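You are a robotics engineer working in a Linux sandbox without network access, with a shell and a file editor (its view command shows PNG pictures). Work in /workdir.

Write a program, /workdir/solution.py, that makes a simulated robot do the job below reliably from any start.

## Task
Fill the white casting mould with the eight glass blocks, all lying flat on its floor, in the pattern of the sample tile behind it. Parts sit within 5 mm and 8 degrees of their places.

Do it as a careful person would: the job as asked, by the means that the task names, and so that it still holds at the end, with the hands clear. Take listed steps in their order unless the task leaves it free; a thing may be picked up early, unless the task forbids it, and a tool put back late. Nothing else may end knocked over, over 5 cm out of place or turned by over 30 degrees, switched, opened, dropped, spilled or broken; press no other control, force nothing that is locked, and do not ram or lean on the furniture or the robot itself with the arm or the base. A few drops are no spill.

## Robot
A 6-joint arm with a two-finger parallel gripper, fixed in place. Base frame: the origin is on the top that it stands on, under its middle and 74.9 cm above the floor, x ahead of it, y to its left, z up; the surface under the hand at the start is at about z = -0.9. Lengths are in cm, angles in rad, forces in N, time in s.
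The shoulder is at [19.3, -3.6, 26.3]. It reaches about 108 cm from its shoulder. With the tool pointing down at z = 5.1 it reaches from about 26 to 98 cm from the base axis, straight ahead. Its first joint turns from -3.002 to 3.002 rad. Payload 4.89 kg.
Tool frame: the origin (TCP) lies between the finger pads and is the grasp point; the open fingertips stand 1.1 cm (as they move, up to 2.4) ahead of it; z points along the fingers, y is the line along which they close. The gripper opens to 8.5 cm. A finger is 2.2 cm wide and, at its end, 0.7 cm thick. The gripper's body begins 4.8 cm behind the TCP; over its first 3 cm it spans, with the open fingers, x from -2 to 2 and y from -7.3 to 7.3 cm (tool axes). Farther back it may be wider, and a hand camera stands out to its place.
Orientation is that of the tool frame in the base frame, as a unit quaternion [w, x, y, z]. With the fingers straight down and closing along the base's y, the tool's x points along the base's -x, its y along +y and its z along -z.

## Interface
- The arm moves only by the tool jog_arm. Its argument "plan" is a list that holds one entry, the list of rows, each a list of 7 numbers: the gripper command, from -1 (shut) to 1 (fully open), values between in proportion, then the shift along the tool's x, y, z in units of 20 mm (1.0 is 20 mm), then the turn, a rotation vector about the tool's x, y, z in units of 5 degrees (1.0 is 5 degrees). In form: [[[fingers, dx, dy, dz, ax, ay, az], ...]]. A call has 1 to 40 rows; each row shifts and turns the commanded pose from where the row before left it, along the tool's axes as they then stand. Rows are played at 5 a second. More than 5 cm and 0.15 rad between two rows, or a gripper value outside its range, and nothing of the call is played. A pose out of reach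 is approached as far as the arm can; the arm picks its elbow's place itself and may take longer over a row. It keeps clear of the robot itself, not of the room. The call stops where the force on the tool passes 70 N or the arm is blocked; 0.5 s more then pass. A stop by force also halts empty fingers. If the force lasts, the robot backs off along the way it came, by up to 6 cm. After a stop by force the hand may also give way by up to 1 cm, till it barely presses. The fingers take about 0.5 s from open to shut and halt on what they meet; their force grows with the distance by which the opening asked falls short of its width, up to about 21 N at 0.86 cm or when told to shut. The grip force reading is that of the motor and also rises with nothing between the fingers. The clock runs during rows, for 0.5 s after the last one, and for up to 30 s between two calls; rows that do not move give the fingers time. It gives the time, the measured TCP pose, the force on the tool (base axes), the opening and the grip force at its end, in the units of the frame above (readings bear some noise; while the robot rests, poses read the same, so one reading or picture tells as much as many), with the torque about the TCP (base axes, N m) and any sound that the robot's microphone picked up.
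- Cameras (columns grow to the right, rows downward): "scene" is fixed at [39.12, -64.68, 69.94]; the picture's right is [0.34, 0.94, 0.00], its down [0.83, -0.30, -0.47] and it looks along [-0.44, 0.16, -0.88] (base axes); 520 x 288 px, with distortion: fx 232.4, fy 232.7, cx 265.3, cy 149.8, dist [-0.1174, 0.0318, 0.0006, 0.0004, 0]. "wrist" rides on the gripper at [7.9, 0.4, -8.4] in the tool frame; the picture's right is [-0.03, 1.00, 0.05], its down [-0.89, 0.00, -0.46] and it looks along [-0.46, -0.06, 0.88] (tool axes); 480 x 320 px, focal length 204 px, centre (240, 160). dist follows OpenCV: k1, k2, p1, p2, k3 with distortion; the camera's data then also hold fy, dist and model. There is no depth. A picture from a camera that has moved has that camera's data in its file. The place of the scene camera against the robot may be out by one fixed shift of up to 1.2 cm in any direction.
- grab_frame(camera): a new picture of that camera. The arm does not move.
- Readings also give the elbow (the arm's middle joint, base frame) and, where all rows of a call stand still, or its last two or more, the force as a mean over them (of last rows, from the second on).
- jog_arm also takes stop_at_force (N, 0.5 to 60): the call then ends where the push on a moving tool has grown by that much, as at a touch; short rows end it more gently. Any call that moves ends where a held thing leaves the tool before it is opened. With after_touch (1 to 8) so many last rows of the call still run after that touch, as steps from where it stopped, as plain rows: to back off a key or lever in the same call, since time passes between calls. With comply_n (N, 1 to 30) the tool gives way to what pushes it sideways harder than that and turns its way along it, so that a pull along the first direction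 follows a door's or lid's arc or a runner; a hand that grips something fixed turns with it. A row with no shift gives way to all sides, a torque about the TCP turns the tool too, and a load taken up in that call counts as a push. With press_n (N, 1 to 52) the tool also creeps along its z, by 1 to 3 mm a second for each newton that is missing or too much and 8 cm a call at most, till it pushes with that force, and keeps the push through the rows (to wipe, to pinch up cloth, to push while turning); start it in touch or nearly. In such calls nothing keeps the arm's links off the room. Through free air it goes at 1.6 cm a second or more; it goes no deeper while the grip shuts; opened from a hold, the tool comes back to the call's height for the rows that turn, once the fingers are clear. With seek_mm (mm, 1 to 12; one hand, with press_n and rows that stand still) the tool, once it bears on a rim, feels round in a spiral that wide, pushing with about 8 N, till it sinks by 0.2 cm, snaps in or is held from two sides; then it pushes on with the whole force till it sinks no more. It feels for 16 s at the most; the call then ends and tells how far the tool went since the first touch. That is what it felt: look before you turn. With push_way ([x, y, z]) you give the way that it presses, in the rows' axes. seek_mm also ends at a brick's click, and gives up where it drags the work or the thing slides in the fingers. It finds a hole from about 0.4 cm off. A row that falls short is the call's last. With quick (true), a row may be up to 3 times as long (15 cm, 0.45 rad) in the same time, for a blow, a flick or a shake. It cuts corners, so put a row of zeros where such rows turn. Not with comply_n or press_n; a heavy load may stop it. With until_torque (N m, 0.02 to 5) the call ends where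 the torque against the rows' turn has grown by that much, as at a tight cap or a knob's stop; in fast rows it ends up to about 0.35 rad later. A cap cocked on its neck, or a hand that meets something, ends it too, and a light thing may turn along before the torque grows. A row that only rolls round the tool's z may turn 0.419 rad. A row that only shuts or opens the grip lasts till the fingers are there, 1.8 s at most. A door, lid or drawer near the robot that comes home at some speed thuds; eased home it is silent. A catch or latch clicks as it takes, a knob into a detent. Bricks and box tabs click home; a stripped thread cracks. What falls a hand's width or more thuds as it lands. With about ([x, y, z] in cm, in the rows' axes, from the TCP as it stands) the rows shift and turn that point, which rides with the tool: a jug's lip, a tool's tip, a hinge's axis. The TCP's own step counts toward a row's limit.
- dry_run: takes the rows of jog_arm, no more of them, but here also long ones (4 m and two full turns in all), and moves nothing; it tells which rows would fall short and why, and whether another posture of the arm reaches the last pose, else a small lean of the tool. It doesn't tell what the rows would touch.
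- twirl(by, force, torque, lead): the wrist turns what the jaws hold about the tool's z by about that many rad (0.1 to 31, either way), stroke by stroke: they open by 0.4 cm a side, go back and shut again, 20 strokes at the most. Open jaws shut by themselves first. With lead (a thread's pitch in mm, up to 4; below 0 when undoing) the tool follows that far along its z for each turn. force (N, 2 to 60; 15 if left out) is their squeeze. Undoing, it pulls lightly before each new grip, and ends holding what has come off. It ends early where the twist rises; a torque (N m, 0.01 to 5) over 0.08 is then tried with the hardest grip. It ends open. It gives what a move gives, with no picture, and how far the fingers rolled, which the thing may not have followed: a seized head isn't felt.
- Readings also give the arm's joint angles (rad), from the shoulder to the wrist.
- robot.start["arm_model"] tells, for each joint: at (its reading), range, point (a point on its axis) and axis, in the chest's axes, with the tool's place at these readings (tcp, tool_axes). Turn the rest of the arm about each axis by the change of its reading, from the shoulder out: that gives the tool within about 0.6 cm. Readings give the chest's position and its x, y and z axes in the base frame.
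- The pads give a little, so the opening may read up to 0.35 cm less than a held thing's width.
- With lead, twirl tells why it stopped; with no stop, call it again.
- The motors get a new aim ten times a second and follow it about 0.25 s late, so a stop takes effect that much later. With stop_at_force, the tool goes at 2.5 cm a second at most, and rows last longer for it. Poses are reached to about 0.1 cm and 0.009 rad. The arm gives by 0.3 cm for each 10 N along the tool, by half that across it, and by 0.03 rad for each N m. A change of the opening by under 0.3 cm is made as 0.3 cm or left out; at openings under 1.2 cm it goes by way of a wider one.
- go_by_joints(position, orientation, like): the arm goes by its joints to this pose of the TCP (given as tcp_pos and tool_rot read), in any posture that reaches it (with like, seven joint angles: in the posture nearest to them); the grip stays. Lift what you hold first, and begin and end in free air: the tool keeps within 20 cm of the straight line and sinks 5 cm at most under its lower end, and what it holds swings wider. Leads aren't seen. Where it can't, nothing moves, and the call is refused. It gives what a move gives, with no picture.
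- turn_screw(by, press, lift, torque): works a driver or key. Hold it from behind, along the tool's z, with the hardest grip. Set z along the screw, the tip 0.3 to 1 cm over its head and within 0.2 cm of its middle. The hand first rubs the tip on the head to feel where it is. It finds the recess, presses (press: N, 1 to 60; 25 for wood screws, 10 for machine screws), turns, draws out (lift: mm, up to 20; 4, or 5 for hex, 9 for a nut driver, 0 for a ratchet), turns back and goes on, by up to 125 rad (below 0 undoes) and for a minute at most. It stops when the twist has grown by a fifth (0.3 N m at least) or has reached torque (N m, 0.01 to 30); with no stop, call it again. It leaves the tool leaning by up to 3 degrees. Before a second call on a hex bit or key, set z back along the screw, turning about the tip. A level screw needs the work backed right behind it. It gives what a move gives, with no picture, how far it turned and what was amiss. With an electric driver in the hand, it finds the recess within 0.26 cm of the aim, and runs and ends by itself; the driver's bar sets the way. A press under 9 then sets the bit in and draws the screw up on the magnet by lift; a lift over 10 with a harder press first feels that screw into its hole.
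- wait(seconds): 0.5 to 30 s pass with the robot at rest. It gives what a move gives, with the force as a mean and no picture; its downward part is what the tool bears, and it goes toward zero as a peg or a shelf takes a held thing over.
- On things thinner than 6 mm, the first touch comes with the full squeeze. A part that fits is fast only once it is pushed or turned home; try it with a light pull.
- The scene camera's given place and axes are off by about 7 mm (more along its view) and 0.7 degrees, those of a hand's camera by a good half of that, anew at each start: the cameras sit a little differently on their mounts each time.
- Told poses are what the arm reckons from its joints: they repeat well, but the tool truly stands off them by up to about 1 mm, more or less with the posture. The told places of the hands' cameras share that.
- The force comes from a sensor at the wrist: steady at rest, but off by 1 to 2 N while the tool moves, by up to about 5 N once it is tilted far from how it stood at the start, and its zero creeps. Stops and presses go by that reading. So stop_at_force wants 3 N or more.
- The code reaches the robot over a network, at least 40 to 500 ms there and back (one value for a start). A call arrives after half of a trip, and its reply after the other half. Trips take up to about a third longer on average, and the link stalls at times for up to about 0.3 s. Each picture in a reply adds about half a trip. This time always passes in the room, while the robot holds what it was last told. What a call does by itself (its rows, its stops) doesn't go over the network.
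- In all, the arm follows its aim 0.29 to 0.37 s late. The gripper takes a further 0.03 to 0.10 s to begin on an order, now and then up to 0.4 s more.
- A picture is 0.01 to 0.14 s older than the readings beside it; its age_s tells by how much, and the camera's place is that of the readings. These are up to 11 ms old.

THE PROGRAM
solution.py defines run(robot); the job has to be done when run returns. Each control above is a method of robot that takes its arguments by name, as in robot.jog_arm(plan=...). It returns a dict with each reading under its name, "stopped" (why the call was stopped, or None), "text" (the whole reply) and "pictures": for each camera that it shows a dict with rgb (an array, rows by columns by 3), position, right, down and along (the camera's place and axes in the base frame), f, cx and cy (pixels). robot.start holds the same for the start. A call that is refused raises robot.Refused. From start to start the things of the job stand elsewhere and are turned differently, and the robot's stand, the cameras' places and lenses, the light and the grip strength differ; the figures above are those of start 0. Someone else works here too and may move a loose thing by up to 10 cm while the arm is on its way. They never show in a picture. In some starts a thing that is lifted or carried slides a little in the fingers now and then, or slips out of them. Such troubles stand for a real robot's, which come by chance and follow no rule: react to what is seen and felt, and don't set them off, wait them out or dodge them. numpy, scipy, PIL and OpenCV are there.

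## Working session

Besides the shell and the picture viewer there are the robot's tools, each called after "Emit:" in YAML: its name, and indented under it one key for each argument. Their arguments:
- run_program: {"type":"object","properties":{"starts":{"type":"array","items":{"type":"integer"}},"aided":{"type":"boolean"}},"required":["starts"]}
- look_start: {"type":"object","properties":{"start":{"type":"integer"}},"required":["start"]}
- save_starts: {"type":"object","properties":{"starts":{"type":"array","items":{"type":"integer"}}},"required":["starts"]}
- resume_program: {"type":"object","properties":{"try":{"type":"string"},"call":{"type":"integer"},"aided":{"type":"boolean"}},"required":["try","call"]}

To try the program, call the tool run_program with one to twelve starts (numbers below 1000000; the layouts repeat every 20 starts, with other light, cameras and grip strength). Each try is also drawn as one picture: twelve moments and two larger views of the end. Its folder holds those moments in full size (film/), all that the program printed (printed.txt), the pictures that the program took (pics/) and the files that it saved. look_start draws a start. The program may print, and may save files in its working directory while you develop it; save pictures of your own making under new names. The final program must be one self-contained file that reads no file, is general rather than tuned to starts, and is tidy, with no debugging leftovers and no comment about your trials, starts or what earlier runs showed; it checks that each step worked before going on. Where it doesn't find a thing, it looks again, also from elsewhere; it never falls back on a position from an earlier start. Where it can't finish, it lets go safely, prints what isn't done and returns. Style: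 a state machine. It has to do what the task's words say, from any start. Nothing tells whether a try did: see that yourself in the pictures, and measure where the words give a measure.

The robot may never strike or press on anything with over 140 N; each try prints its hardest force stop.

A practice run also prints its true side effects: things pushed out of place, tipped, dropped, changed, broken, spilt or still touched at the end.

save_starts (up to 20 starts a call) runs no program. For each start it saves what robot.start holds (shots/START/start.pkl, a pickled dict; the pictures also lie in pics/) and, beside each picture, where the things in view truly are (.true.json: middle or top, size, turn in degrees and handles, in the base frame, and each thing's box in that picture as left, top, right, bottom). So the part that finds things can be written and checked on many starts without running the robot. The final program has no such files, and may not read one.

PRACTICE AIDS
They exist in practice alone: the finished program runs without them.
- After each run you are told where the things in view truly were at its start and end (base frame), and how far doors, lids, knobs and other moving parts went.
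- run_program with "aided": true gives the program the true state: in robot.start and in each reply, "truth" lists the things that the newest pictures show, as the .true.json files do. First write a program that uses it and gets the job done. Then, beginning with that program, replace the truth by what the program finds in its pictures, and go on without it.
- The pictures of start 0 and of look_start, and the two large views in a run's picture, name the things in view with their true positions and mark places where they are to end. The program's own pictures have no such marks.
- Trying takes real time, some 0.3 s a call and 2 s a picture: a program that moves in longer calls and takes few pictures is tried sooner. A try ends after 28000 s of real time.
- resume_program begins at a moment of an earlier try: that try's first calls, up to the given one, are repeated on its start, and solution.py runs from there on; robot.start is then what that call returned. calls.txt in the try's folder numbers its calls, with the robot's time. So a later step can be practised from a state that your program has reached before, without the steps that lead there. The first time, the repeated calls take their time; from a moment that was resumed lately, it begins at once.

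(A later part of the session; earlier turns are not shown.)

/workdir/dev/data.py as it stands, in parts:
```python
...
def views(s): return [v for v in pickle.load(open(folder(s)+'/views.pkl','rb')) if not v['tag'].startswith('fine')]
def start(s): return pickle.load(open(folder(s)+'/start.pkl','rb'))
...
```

View /workdir/v/a.png

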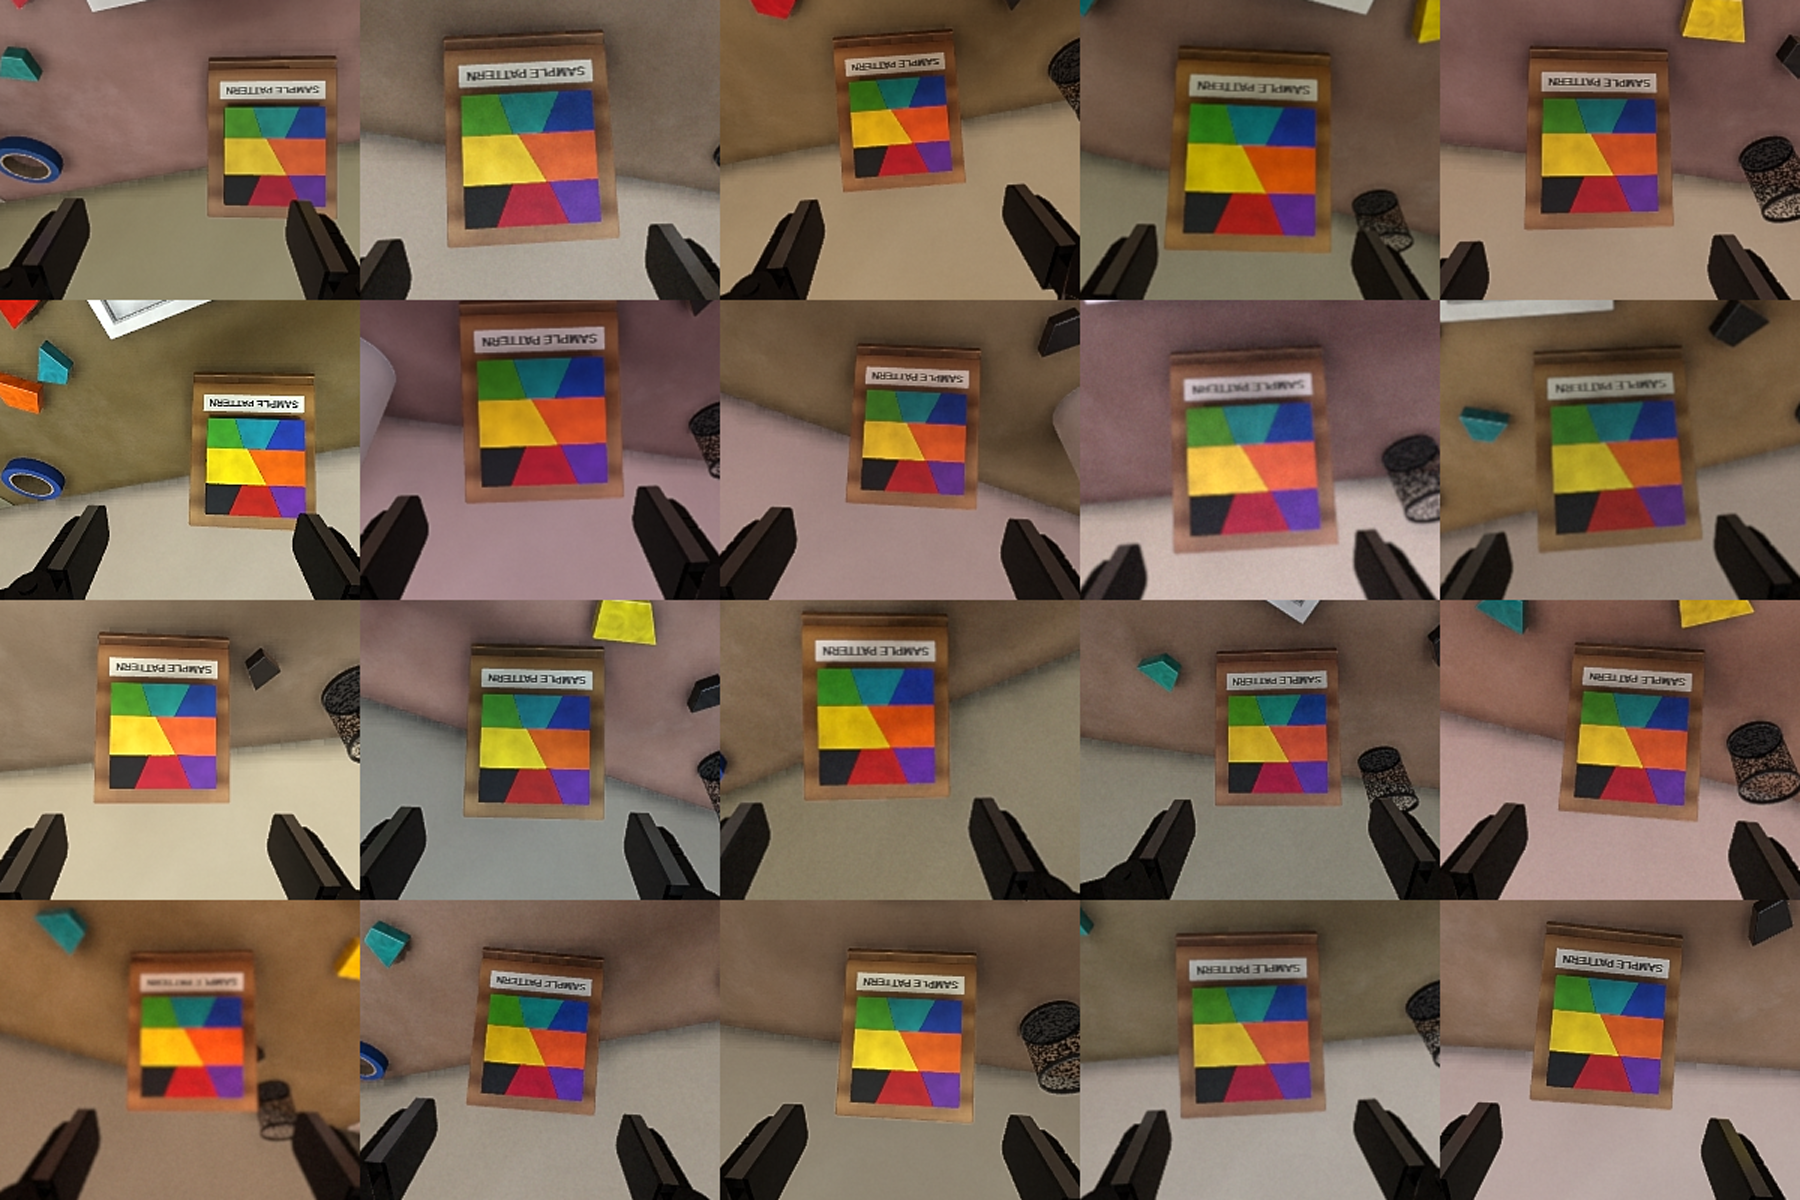

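```bash
cd /workdir; ls; ls dev runs v | head -120; cat dev/explib.py; cat dev/data.py
```

```text
dev
pics
runs
shots
solution.py
start0
v
dev:
cal0.pkl
data.py
explib.py
fit0.py
prof.py

runs:
002_start0
004_start0
005_start20
006_start0
006_start1
006_start2
006_start3
006_start4
006_start5
006_start6
006_start7
006_start8
006_start9
007_start10
007_start11
007_start12
007_start13
007_start14
007_start15
007_start16
007_start17
007_start18
007_start19
008_start0
008_start19
008_start7

v:
a.png
all_scene.png
all_wrist.png
s0_scene.png
s0_wrist.png
import numpy as np, pickle, time
from scipy.spatial.transform import Rotation as Rot
np.set_printoptions(precision=3,suppress=True,linewidth=200)
def down(psi,tilt=0.0):
    c,s=np.cos(psi),np.sin(psi)
    R=np.array([[-c,-s,0],[-s,c,0],[0,0,-1.0]])
    return R@Rot.from_rotvec([0,tilt,0]).as_matrix()
class Arm:
    def __init__(s,robot):
        s.r=robot; s.last=robot.start; s.g=1.0; s.views=[]; s.T={}
        s.upd(robot.start); s.cp=s.p; s.cR=s.R
    def upd(s,o):
        if 'tcp_pos' in o: s.last=o
        tr=o.get('truth')
        if tr:
            for t in (tr['things'] if isinstance(tr,dict) and 'things' in tr else tr): s.T[t['name']]=t
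        return o
    @property
    def p(s): return np.array(s.last['tcp_pos'],float)
    @property
    def R(s):
        q=s.last['tool_rot']; return Rot.from_quat([q[1],q[2],q[3],q[0]]).as_matrix()
    def move(s,p,R=None,step=3.0,hold=1,**kw):
        p0,R0=s.cp,s.cR
        R=R0 if R is None else R
        p=np.array(p,float)
        rv=Rot.from_matrix(R0.T@R).as_rotvec()
        n=int(max(1,np.ceil(np.linalg.norm(p-p0)/step),np.ceil(np.linalg.norm(rv)/0.14)))
        rows=[];Rc=R0
        for i in range(n):
            rows.append([s.g,*(Rc.T@(p-p0)/n/2),*np.degrees(rv/n)/5])
            Rc=Rc@Rot.from_rotvec(rv/n).as_matrix()
        rows+=[[s.g,0,0,0,0,0,0]]*hold
        t=time.time()
        o=s.upd(s.r.jog_arm(plan=[[[float(x) for x in r] for r in rows]],**kw))
        s.cp,s.cR=p,R
        if o['stopped']: s.cp=np.array([p[0],p[1],s.p[2]])
        if o['stopped'] or np.linalg.norm(s.p-p)>0.3: print('move',p,{k:v for k,v in o.items() if k not in s.r.start and 'allow' not in k},'err',s.p-p,np.degrees(Rot.from_matrix(R.T@s.R).as_rotvec()),'F',o['ft_force'],o['stopped'],'clk',o['clock'],list(o.get('pictures',{})),round(time.time()-t,2))
        if np.linalg.norm(s.p-p)>0.3: s.cp,s.cR=s.p,s.R
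        return o
    def grip(s,g,n=3):
        s.g=g
        o=s.upd(s.r.jog_arm(plan=[[[g,0,0,0,0,0,0]]*n]))
        print('grip',g,o['grip_width'],o['finger_force'],o['ft_force'],o['tcp_pos'])
    def look(s,tag=''):
        t=time.time()
        o=s.upd(s.r.grab_frame(camera='wrist'))
        s.views.append(dict(tag=tag,pic=o['pictures']['wrist'],p=s.p,R=s.R,cp=s.cp,cR=s.cR,w=s.last['grip_width'],T=dict(s.T),q=s.last['joint angles']))
    def save(s): pickle.dump(s.views,open('views.pkl','wb'))
import pickle,numpy as np
np.set_printoptions(precision=3,suppress=True,linewidth=200)
def folder(s): return f'runs/00{6 if s<10 else 7}_start{s}'
def views(s): return [v for v in pickle.load(open(folder(s)+'/views.pkl','rb')) if not v['tag'].startswith('fine')]
def start(s): return pickle.load(open(folder(s)+'/start.pkl','rb'))
def things(s):
    out={}
    for v in views(s)[:19]:
        for n,t in v['T'].items(): out[(n,round(t['centre'][0]/3),round(t['centre'][1]/3))]=t
    return [t for t in out.values() if 'size' in t]
```

```bash
cd /workdir; cat dev/fit0.py; cat solution.py
```

```text
import pickle,cv2,numpy as np,sys
from scipy.spatial.transform import Rotation as Rot
from scipy.optimize import least_squares
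from scipy.ndimage import map_coordinates
np.set_printoptions(precision=3,suppress=True,linewidth=200)
def cam(v,cal):
    w=v['pic']; A=np.array([w['right'],w['down'],w['along']]).T
    return w['position']+v['R']@cal[:3], A@Rot.from_rotvec(cal[3:6]).as_matrix(), w['f']*(1+cal[6])
def proj(v,cal,P):
    p,A,f=cam(v,cal); Q=(P-p)@A
    u=Q[...,:2]/Q[...,2:]
    return u*(1+cal[7]*(u**2).sum(-1,keepdims=True))*f+[239.5,159.5]+cal[8:10]*200
def back(v,cal,uv,z):
    p,A,f=cam(v,cal); d=np.c_[(np.atleast_2d(uv)-[239.5,159.5])/f,np.ones(len(np.atleast_2d(uv)))]@A.T
    return p+d*((z-p[2])/d[:,2:])
def sq(m,h,z):
    c,s=np.cos(m[2]),np.sin(m[2]); q=np.array([[-1,-1],[1,-1],[1,1],[-1,1]])*h
    return np.c_[q@np.array([[c,s],[-s,c]])+m[:2],np.full(4,z)]
def edges(m):
    E=[]
    for h in m[4:6]:
        q=sq(m,h,m[3]); E+=[(q[i],q[(i+1)%4]) for i in range(4)]
    return np.array(E)
if __name__=='__main__':
  V=pickle.load(open(sys.argv[1],'rb'))
  T=V[0]['T']['casting mould']
  U=[v for v in V if v['tag'][0]=='m' or v['tag'].startswith('sample')]
  dark=np.max([v['pic']['rgb'].max(2) for v in U],0)<90
  fm=cv2.dilate(dark.astype(np.uint8),np.ones((13,13)))>0
  m=np.array([*T['centre'][:2],np.radians(T['yaw']),T['foot_top_z'][1],T['size'][0]/2,T['size'][0]/2*0.81]);cal=np.zeros(10)
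  for it,rad in enumerate((6,3,2,2,1.5,1.5)):
    obs=[]
    for v in U:
        g=v['pic']['rgb'].astype(np.float32).min(2); E=proj(v,cal,edges(m)); o=[];idx=[]
        ctr=E.mean((0,1))
        for k,(a,b) in enumerate(E):
            if it<1 and k>3: continue
            t=np.linspace(.08,.92,30)[:,None]; P=a+(b-a)*t; n=np.array([(b-a)[1],-(b-a)[0]]);n/=np.linalg.norm(n)
            if (n@(ctr-a)>0)!=(k<4): n=-n
            s=np.arange(-rad-.5,rad+.51,.25); S=P[:,None]+s[None,:,None]*n
            I=map_coordinates(g,[S[...,1],S[...,0]],order=3,mode='nearest'); G=I[:,4:]-I[:,:-4]; s=s[2:-2]
            j=G.argmax(1)
            for i in range(len(P)):
                if 0<j[i]<len(s)-1 and G[i,j[i]]>8 and 5<P[i,0]<474 and 5<P[i,1]<314 and not fm[int(P[i,1]),int(P[i,0])]:
                    y0,y1,y2=G[i,j[i]-1:j[i]+2]; o.append(P[i]+n*(s[j[i]]+.25*.5*(y0-y2)/(y0-2*y1+y2))); idx.append(k)
        obs.append((np.array(o),np.array(idx)))
    def res(x,sep=False):
        r=[]
        for v,(o,idx) in zip(U,obs):
            E=proj(v,x[6:],edges(x[:6]))[idx]; d=E[:,1]-E[:,0]; e=o-E[:,0]
            r.append((d[:,0]*e[:,1]-d[:,1]*e[:,0])/np.linalg.norm(d,axis=1))
        if sep: return r
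        return np.r_[np.concatenate(r),(x[3]-T['foot_top_z'][1])*100,x[6:9]/.3*.3,x[9:12]/.007*.3,x[12:16]*np.array(eval(sys.argv[2])),(x[5]/x[4]-.81)*10]
    x=least_squares(res,np.r_[m,cal],loss='soft_l1',f_scale=.3,x_scale='jac').x; m,cal=x[:6],x[6:]
    print(m,np.degrees(m[2]),cal[:3],np.degrees(cal[3:6]),cal[6])
  for v,r,(o,idx) in zip(U,res(x,True),obs):
    print(v['tag'],len(r),round(r.std(),2),np.array([np.median(r[idx==k]) if (idx==k).any() else np.nan for k in range(8)]))
  pickle.dump((m,cal),open('dev/cal0.pkl','wb'))
import numpy as np, pickle, time
from scipy.spatial.transform import Rotation as Rot
np.set_printoptions(precision=3,suppress=True,linewidth=200)
def down(psi,tilt=0.0):
    c,s=np.cos(psi),np.sin(psi)
    R=np.array([[-c,-s,0],[-s,c,0],[0,0,-1.0]])
    return R@Rot.from_rotvec([0,tilt,0]).as_matrix()
class Arm:
    def __init__(s,robot):
        s.r=robot; s.last=robot.start; s.g=1.0; s.views=[]; s.T={}
        s.upd(robot.start); s.cp=s.p; s.cR=s.R
    def upd(s,o):
        if 'tcp_pos' in o: s.last=o
        tr=o.get('truth')
        if tr:
            for t in (tr['things'] if isinstance(tr,dict) and 'things' in tr else tr): s.T[t['name']]=t
        return o
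    @property
    def p(s): return np.array(s.last['tcp_pos'],float)
    @property
    def R(s):
        q=s.last['tool_rot']; return Rot.from_quat([q[1],q[2],q[3],q[0]]).as_matrix()
    def move(s,p,R=None,step=3.0,hold=1,**kw):
        p0,R0=s.cp,s.cR
        R=R0 if R is None else R
        p=np.array(p,float)
        rv=Rot.from_matrix(R0.T@R).as_rotvec()
        n=int(max(1,np.ceil(np.linalg.norm(p-p0)/step),np.ceil(np.linalg.norm(rv)/0.14)))
        rows=[];Rc=R0
        for i in range(n):
            rows.append([s.g,*(Rc.T@(p-p0)/n/2),*np.degrees(rv/n)/5])
            Rc=Rc@Rot.from_rotvec(rv/n).as_matrix()
        rows+=[[s.g,0,0,0,0,0,0]]*hold
        t=time.time()
        o=s.upd(s.r.jog_arm(plan=[[[float(x) for x in r] for r in rows]],**kw))
        s.cp,s.cR=p,R
        if o['stopped']: s.cp=np.array([p[0],p[1],s.p[2]])
        if o['stopped'] or np.linalg.norm(s.p-p)>0.3: print('move',p,{k:v for k,v in o.items() if k not in s.r.start and 'allow' not in k},'err',s.p-p,np.degrees(Rot.from_matrix(R.T@s.R).as_rotvec()),'F',o['ft_force'],o['stopped'],'clk',o['clock'],list(o.get('pictures',{})),round(time.time()-t,2))
        if np.linalg.norm(s.p-p)>0.3: s.cp,s.cR=s.p,s.R
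        return o
    def grip(s,g,n=3):
        s.g=g
        o=s.upd(s.r.jog_arm(plan=[[[g,0,0,0,0,0,0]]*n]))
        print('grip',g,o['grip_width'],o['finger_force'],o['ft_force'],o['tcp_pos'])
    def look(s,tag=''):
        t=time.time()
        o=s.upd(s.r.grab_frame(camera='wrist'))
        s.views.append(dict(tag=tag,pic=o['pictures']['wrist'],p=s.p,R=s.R,cp=s.cp,cR=s.cR,w=s.last['grip_width'],T=dict(s.T),q=s.last['joint angles']))
    def save(s): pickle.dump(s.views,open('views.pkl','wb'))
import re
def run(robot):
    a=Arm(robot)
    a.move([30,-50,31],down(0))
    def dry(pts):
        rows=[];p=a.cp
        for q in pts:
            rows.append([1,*[float(x) for x in a.cR.T@(q-p)/2],0,0,0]);p=q
        t=robot.dry_run(plan=[rows])['text']; m=re.search(r'rows? (\d+)',t)
        return (int(m.group(1))-1 if m else None),t
    for z in (3,10,17,24,31,38):
        out=[]
        for r in (26,30,34,38,44,50,56,62,68,74,82):
            az=np.radians(np.arange(-60,-138,-2.))
            i,t=dry([np.array([6+r*np.cos(x),r*np.sin(x),z]) for x in az])
            out.append((r,None if i is None else round(np.degrees(az[i]))))
        rs=np.arange(80,96,.5); i,t2=dry([np.array([6+r*.5,-r*.866,z]) for r in rs])
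        rn=np.arange(45,12,-1.); j,t3=dry([np.array([6+r*.5,-r*.866,z]) for r in rn])
        print(z,out,'max',rs[i],'min',rn[j])
    print(t[:300],t2[:200],t3[:200])
```

View /workdir/v/s0_scene.png

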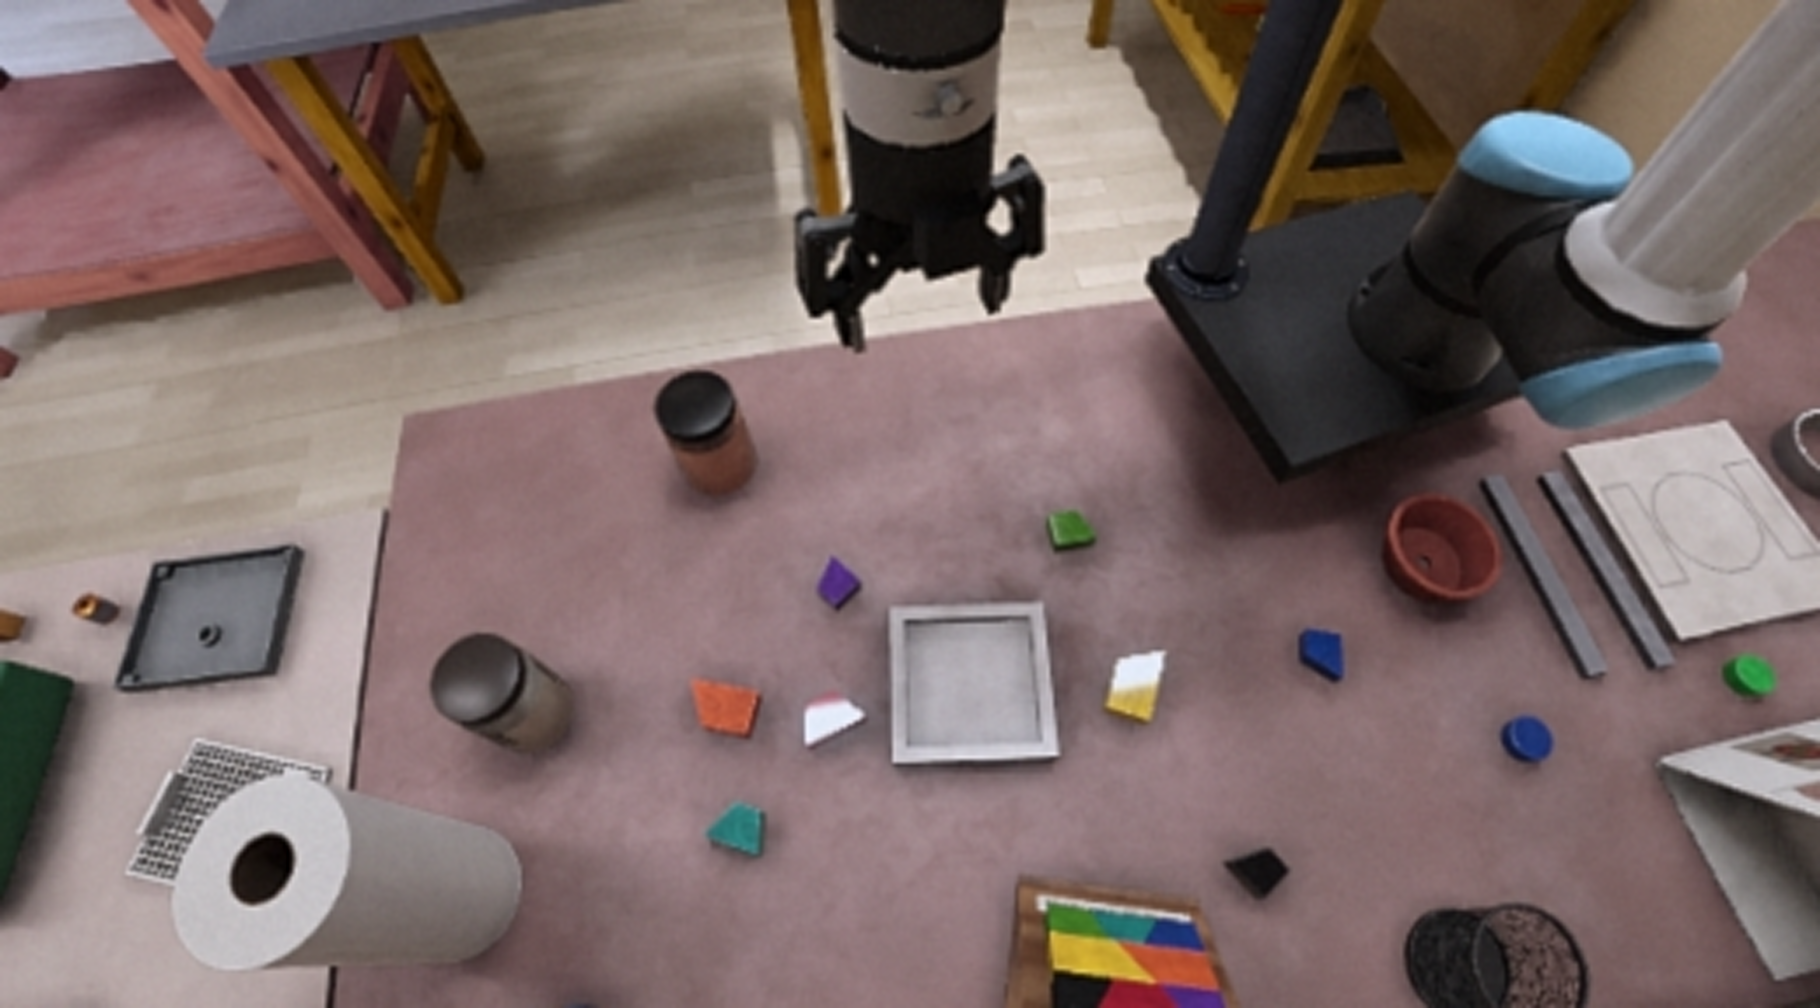

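```bash
cd /workdir; cat > dev/mont.py <<'EOF'
import cv2,numpy as np
def mont(ims,cols,name,scale=1.0,labels=None):
    ims=[np.ascontiguousarray(i) for i in ims]
    ims=[cv2.cvtColor(i,cv2.COLOR_GRAY2RGB) if i.ndim==2 else i for i in ims]
    if scale!=1: ims=[cv2.resize(i,None,fx=scale,fy=scale,interpolation=cv2.INTER_CUBIC if scale>1 else cv2.INTER_AREA) for i in ims]
    h=max(i.shape[0] for i in ims); w=max(i.shape[1] for i in ims)
    rows=(len(ims)+cols-1)//cols
    M=np.zeros((rows*h,cols*w,3),np.uint8)
    for k,i in enumerate(ims):
        r,c=divmod(k,cols); M[r*h:r*h+i.shape[0],c*w:c*w+i.shape[1]]=i
        if labels is not None:
            cv2.putText(M,str(labels[k]),(c*w+3,r*h+14),0,.45,(0,0,0),3);cv2.putText(M,str(labels[k]),(c*w+3,r*h+14),0,.45,(255,255,255),1)
    cv2.imwrite(name,M[...,::-1])
EOF
python -c "
import sys; sys.path.insert(0,'dev')
from data import *; from mont import *
V=views(4)
mont([v['pic']['rgb'] for v in V],5,'v/a.png',0.8,[v['tag'] for v in V])
print(start(4).keys()); print(start(4)['pictures']['scene'].keys()); print(start(4)['arm_model'])
"
```

```text
dict_keys(['stopped', 'text', 'clock', 'tcp_pos', 'tool_rot', 'ft_force', 'moment', 'grip_width', 'finger_force', 'joint angles', 'elbow', 'chest position', 'chest axes', 'truth', 'pictures', 'arm_model'])
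dict_keys(['position', 'right', 'down', 'along', 'f', 'cx', 'cy', 'fy', 'dist', 'model', 'age_s', 'rgb'])
{'at': [-1.982, 0.76847, 0.0, 1.03952, 1.80799, 1.57097, -1.98165], 'range': [[-2.96706, 2.96706], [-1.65806, 1.95477], [0.0, 0.0], [0.03491, 2.86234], [-1.15192, 4.76475], [-2.96706, 2.96706], [-3.05433, 3.05433]], 'point': [[6.0, 0.0, 0.0], [18.65, -5.52, 0.0], [18.65, -5.52, 0.0], [-5.17, -27.35, 30.56], [-20.4, -62.28, 21.35], [-8.76, -67.36, 21.35], [-12.76, -76.52, 11.36]], 'axis': [[0.0, 0.0, 1.0], [0.9166, -0.3998, 0.0], [0.0, 0.0, 0.0], [0.9166, -0.3998, 0.0], [-0.9166, 0.3998, 0.0], [0.3998, 0.9166, -0.0001], [-0.0002, -0.0001, -1.0]], 'slides': [False, False, False, False, False, False, False], 'tcp': [-12.76, -76.52, -2.85], 'tool_axes': [[-1.0, 0.0004, 0.0002], [0.0004, 1.0, -0.0001], [-0.0002, -0.0001, -1.0]]}
```

View /workdir/v/a.png

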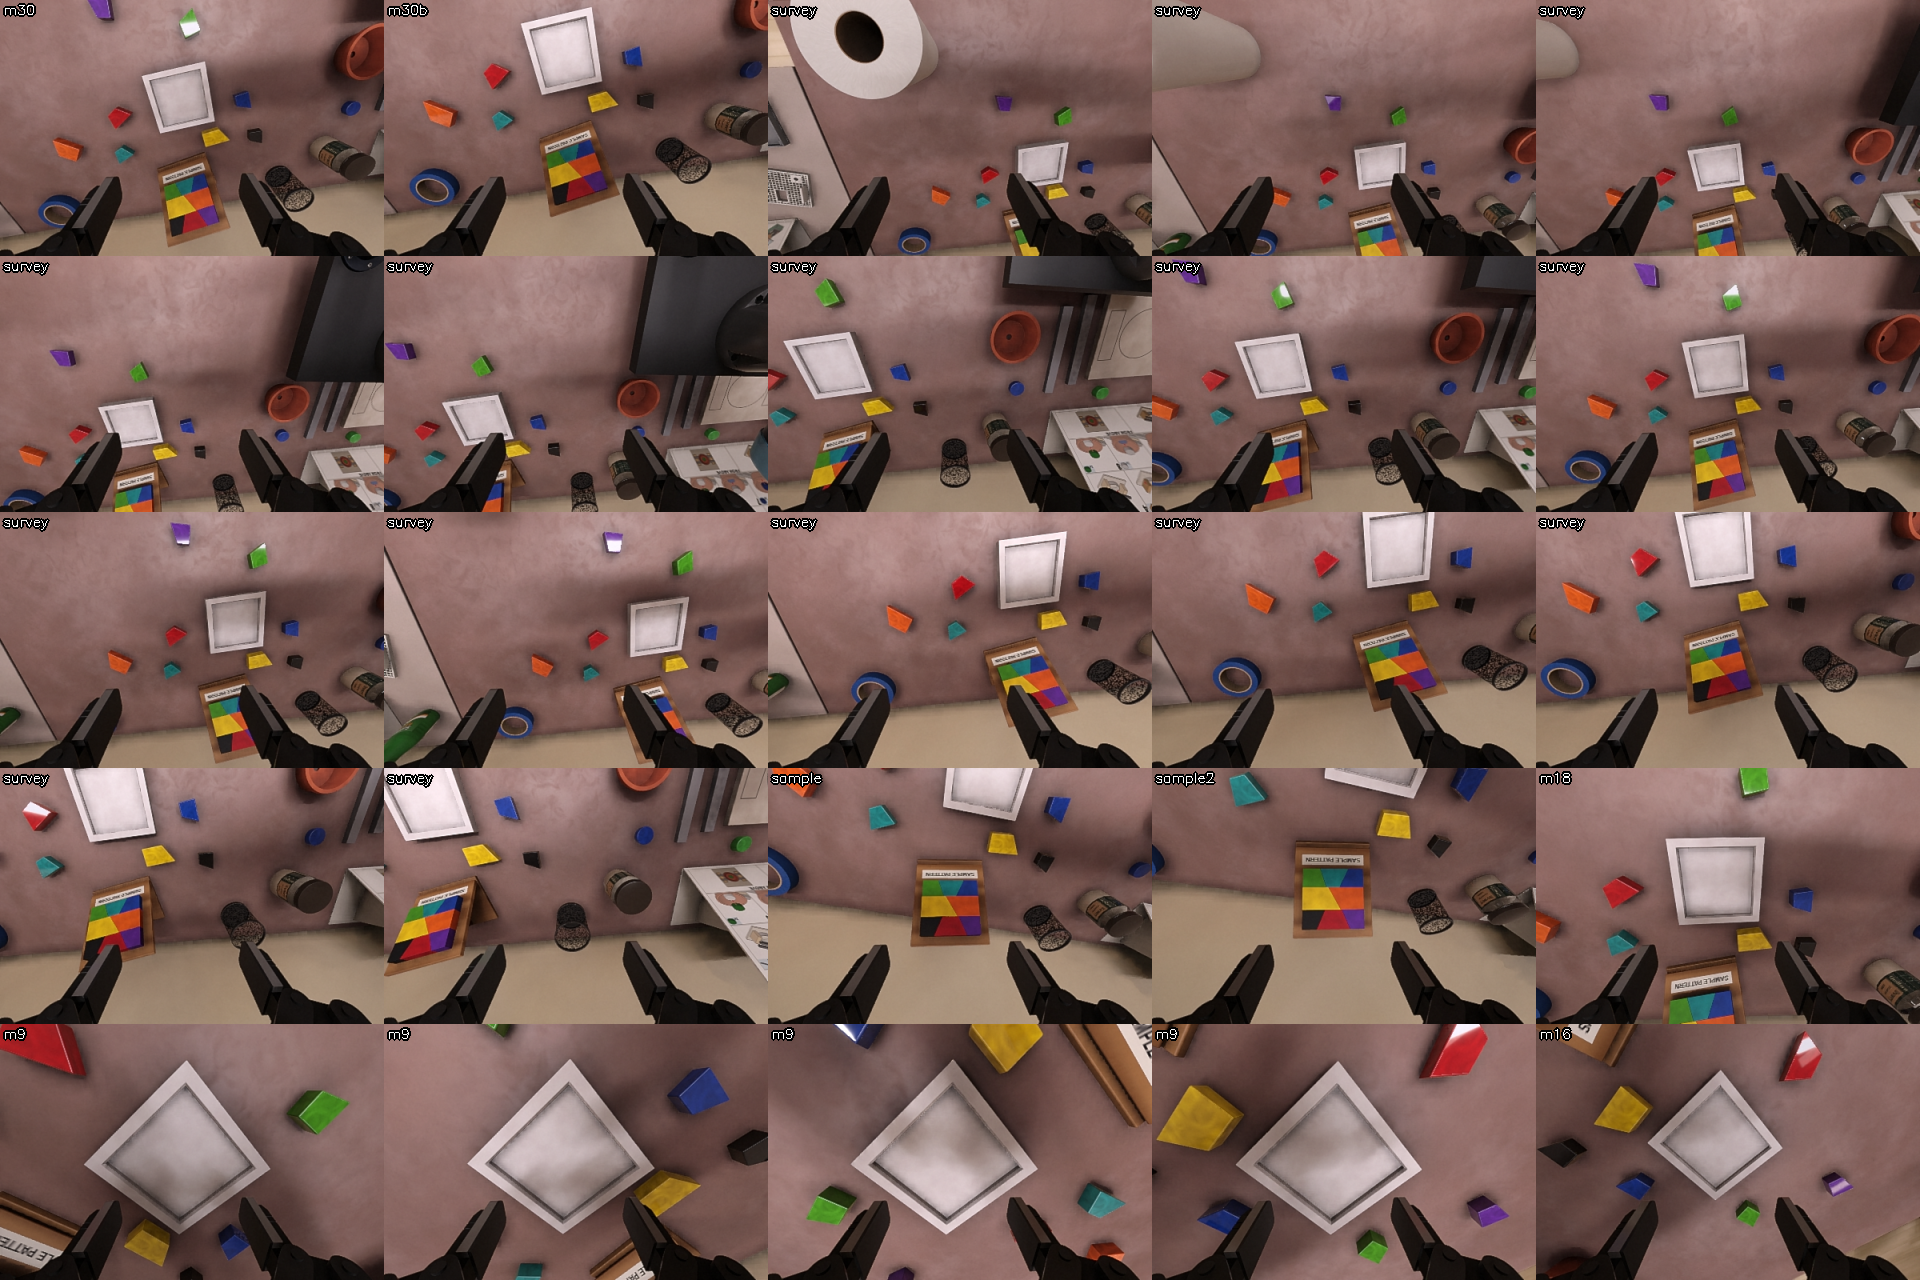

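```bash
cd /workdir; cat > dev/col.py <<'EOF'
import sys; sys.path.insert(0,'dev')
from data import *; from mont import *
import cv2
def proj(v,P):
    w=v['pic']; A=np.array([w['right'],w['down'],w['along']]).T
    Q=(np.array(P)-w['position'])@A
    return Q[:2]/Q[2]*w['f']+[239.5,159.5]
def hsv(c): return cv2.cvtColor(np.float32(c).reshape(1,1,3),cv2.COLOR_RGB2HSV).ravel()
names=None
for s in range(20):
    V=[v for v in views(s) if v['tag'] in('survey','m30','m30b')]
    T=V[-1]['T']
    if names is None:
        names=[n for n in T if 'glass' in n or 'block' in n]; print(names,[n for n in T if n not in names]); print(T[names[0]])
    def col(P):
        out=[]
        for v in V:
            u=proj(v,P)
            if 5<u[0]<474 and 5<u[1]<200: out.append(v['pic']['rgb'][int(u[1])-1:int(u[1])+2,int(u[0])-1:int(u[0])+2].mean((0,1)))
        return np.median(out,0) if out else np.zeros(3)
    m=T['casting mould']; w=col([*m['centre'][:2],1.0])
    tab=np.median(V[0]['pic']['rgb'][:200].reshape(-1,3),0)
    f=lambda c:'%3d/%2d/%3d'%tuple(hsv(c/w)*[1,99,100])
    sc=start(s)['pictures']['scene']['position']
    print('%2d'%s,w.astype(int),'tab',f(tab),'|',' '.join(f(col([*T[n]['centre'][:2],T[n]['foot_top_z'][1]])) for n in names),np.round(sc),round(start(s)['tcp_pos'][2]))
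EOF
python dev/col.py
python -c "
import sys; sys.path.insert(0,'dev')
from data import *; from mont import *
mont([start(s)['pictures']['scene']['rgb'] for s in range(20)],4,'v/a.png',0.95,range(20))
"
```

```text
['blue glass block', 'teal glass block', 'green glass block', 'orange glass block', 'yellow glass block', 'purple glass block', 'red glass block', 'black glass block', 'blue glass puck'] ['casting mould', 'powder stock jar', 'sample board', 'kitchen roll', 'clay pot', 'masking tape', 'small spray bottle trigger', 'pen pot']
{'name': 'blue glass block', 'centre': [30.0, -23.1, 0.1], 'size': [4.3, 3.4, 2.0], 'yaw': -31.0, 'tilt': 0, 'foot_top_z': [-0.9, 1.1]}
 0 [189 187 181] tab   8/23/ 70 | 224/76/ 60 175/67/ 62  98/75/ 65  17/77/ 97  48/84/ 95 268/63/ 68 353/82/ 83  22/13/ 18 225/68/ 69 [ 39. -65.  70.] 32
 1 [224 230 232] tab  25/25/ 61 | 221/77/ 57 175/72/ 59  98/71/ 70  18/77/ 96  48/80/ 96 267/62/ 71 353/79/ 79  12/36/ 12 225/64/ 56 [  5. -49.  71.] 25
 2 [230 208 193] tab  38/35/ 61 | 226/77/ 56 178/79/ 61 100/84/ 63  20/90/ 95  48/96/ 84 269/69/ 68 357/85/ 74  21/22/ 16 227/71/ 51 [ 5. 49. 70.] 32
 3 [198 198 184] tab  19/28/ 55 | 230/83/ 75 185/86/ 64 104/86/ 70  21/97/ 98  52/98/ 91 273/74/ 61   3/94/ 82  27/29/ 11 230/75/ 65 [ 6. 64. 71.] 34
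 4 [214 196 198] tab  12/22/ 63 | 225/78/ 62 178/66/ 58 101/75/ 72  19/81/ 96  50/89/ 89 269/65/ 73 357/81/ 79  17/27/ 14 229/71/ 50 [ 22. -65.  70.] 23
 5 [223 228 222] tab  39/39/ 57 | 233/74/ 52 187/78/ 69 105/75/ 73  25/94/ 98  50/98/ 82 270/77/ 76   4/92/ 89  10/12/ 14 229/77/ 77 [ 39. -65.  70.] 31
 6 [208 190 211] tab  12/24/ 55 | 228/70/ 52 177/72/ 57 100/83/ 67  16/86/ 93  49/95/ 97 267/72/ 67 355/87/ 85   9/29/ 10 226/74/ 50 [  6. -50.  55.] 32
 7 [221 198 202] tab  40/32/ 58 | 226/73/ 53 179/62/ 54 102/72/ 67  20/80/ 96  50/83/ 85 272/66/ 58 359/79/ 75  23/25/ 11 228/63/ 54 [  6. -64.  54.] 28
 8 [226 212 231] tab  14/23/ 57 | 225/70/ 48 175/62/ 55  99/70/ 62  13/71/ 87  47/78/ 91 264/59/ 66 351/77/ 76  13/18/ 12 224/72/ 52 [  6. -49.  55.] 30
 9 [192 191 184] tab  31/38/ 69 | 231/69/ 47 184/66/ 57 104/68/ 65  22/84/ 92  52/84/ 90 273/65/ 58   2/82/ 71  24/17/ 14 230/67/ 49 [  6. -64.  54.] 34
10 [241 243 232] tab  26/26/ 58 | 226/70/ 65 176/68/ 58  97/74/ 71  18/80/ 97  48/84/ 96 269/64/ 71 354/82/ 80  22/17/ 18 225/71/ 64 [ 23. -49.  54.] 33
11 [213 228 241] tab  14/26/ 82 | 227/72/ 56 186/71/ 65 106/71/ 61  21/83/ 91  51/84/ 86 268/64/ 65   2/86/ 72   4/12/ 16 229/74/ 54 [ 22. -65.  71.] 24
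12 [238 232 237] tab  32/34/ 49 | 228/79/ 61 184/81/ 60 104/79/ 64  21/93/100  51/97/ 93 270/72/ 67   2/90/ 84  16/14/ 16 229/77/ 66 [  6. -65.  71.] 32
13 [193 196 202] tab  23/31/ 63 | 219/84/ 54 167/70/ 58  95/84/ 64  12/76/101  46/88/100 266/73/ 58 347/83/ 85  15/20/ 11 223/71/ 48 [  5. -66.  71.] 27
14 [210 201 206] tab  20/33/ 74 | 227/79/ 51 177/70/ 53 100/74/ 58  18/81/ 94  47/87/ 93 268/67/ 66 355/82/ 76  23/24/  9 226/70/ 51 [ 41. -64.  71.] 30
15 [250 215 204] tab  36/40/ 62 | 228/80/ 62 182/72/ 59 100/83/ 60  21/90/100  48/94/ 89 272/67/ 63   0/85/ 82  22/30/ 17 229/73/ 55 [ 22. -65.  70.] 33
16 [188 191 200] tab  24/33/ 62 | 224/83/ 54 175/83/ 57  99/90/ 69  15/86/101  47/98/ 99 267/72/ 67 352/89/ 90  25/22/  9 224/81/ 63 [  7. -65.  55.] 26
17 [245 248 240] tab  24/32/ 52 | 227/73/ 59 181/68/ 59 101/75/ 57  21/83/ 93  50/87/ 91 272/66/ 67   0/81/ 75  17/34/ 13 229/70/ 62 [ 39. -65.  54.] 25
18 [194 199 208] tab  35/32/ 58 | 223/75/ 56 171/77/ 56  97/68/ 77  14/78/ 94  47/86/ 95 267/70/ 68 350/85/ 80  16/24/ 12 222/73/ 58 [40. 49. 55.] 32
19 [200 202 213] tab  26/35/ 65 | 228/69/ 53 180/77/ 62 102/79/ 64  20/85/100  51/90/100 270/70/ 55 357/83/ 84  16/25/ 15 226/77/ 67 [39. 63. 55.] 35
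```

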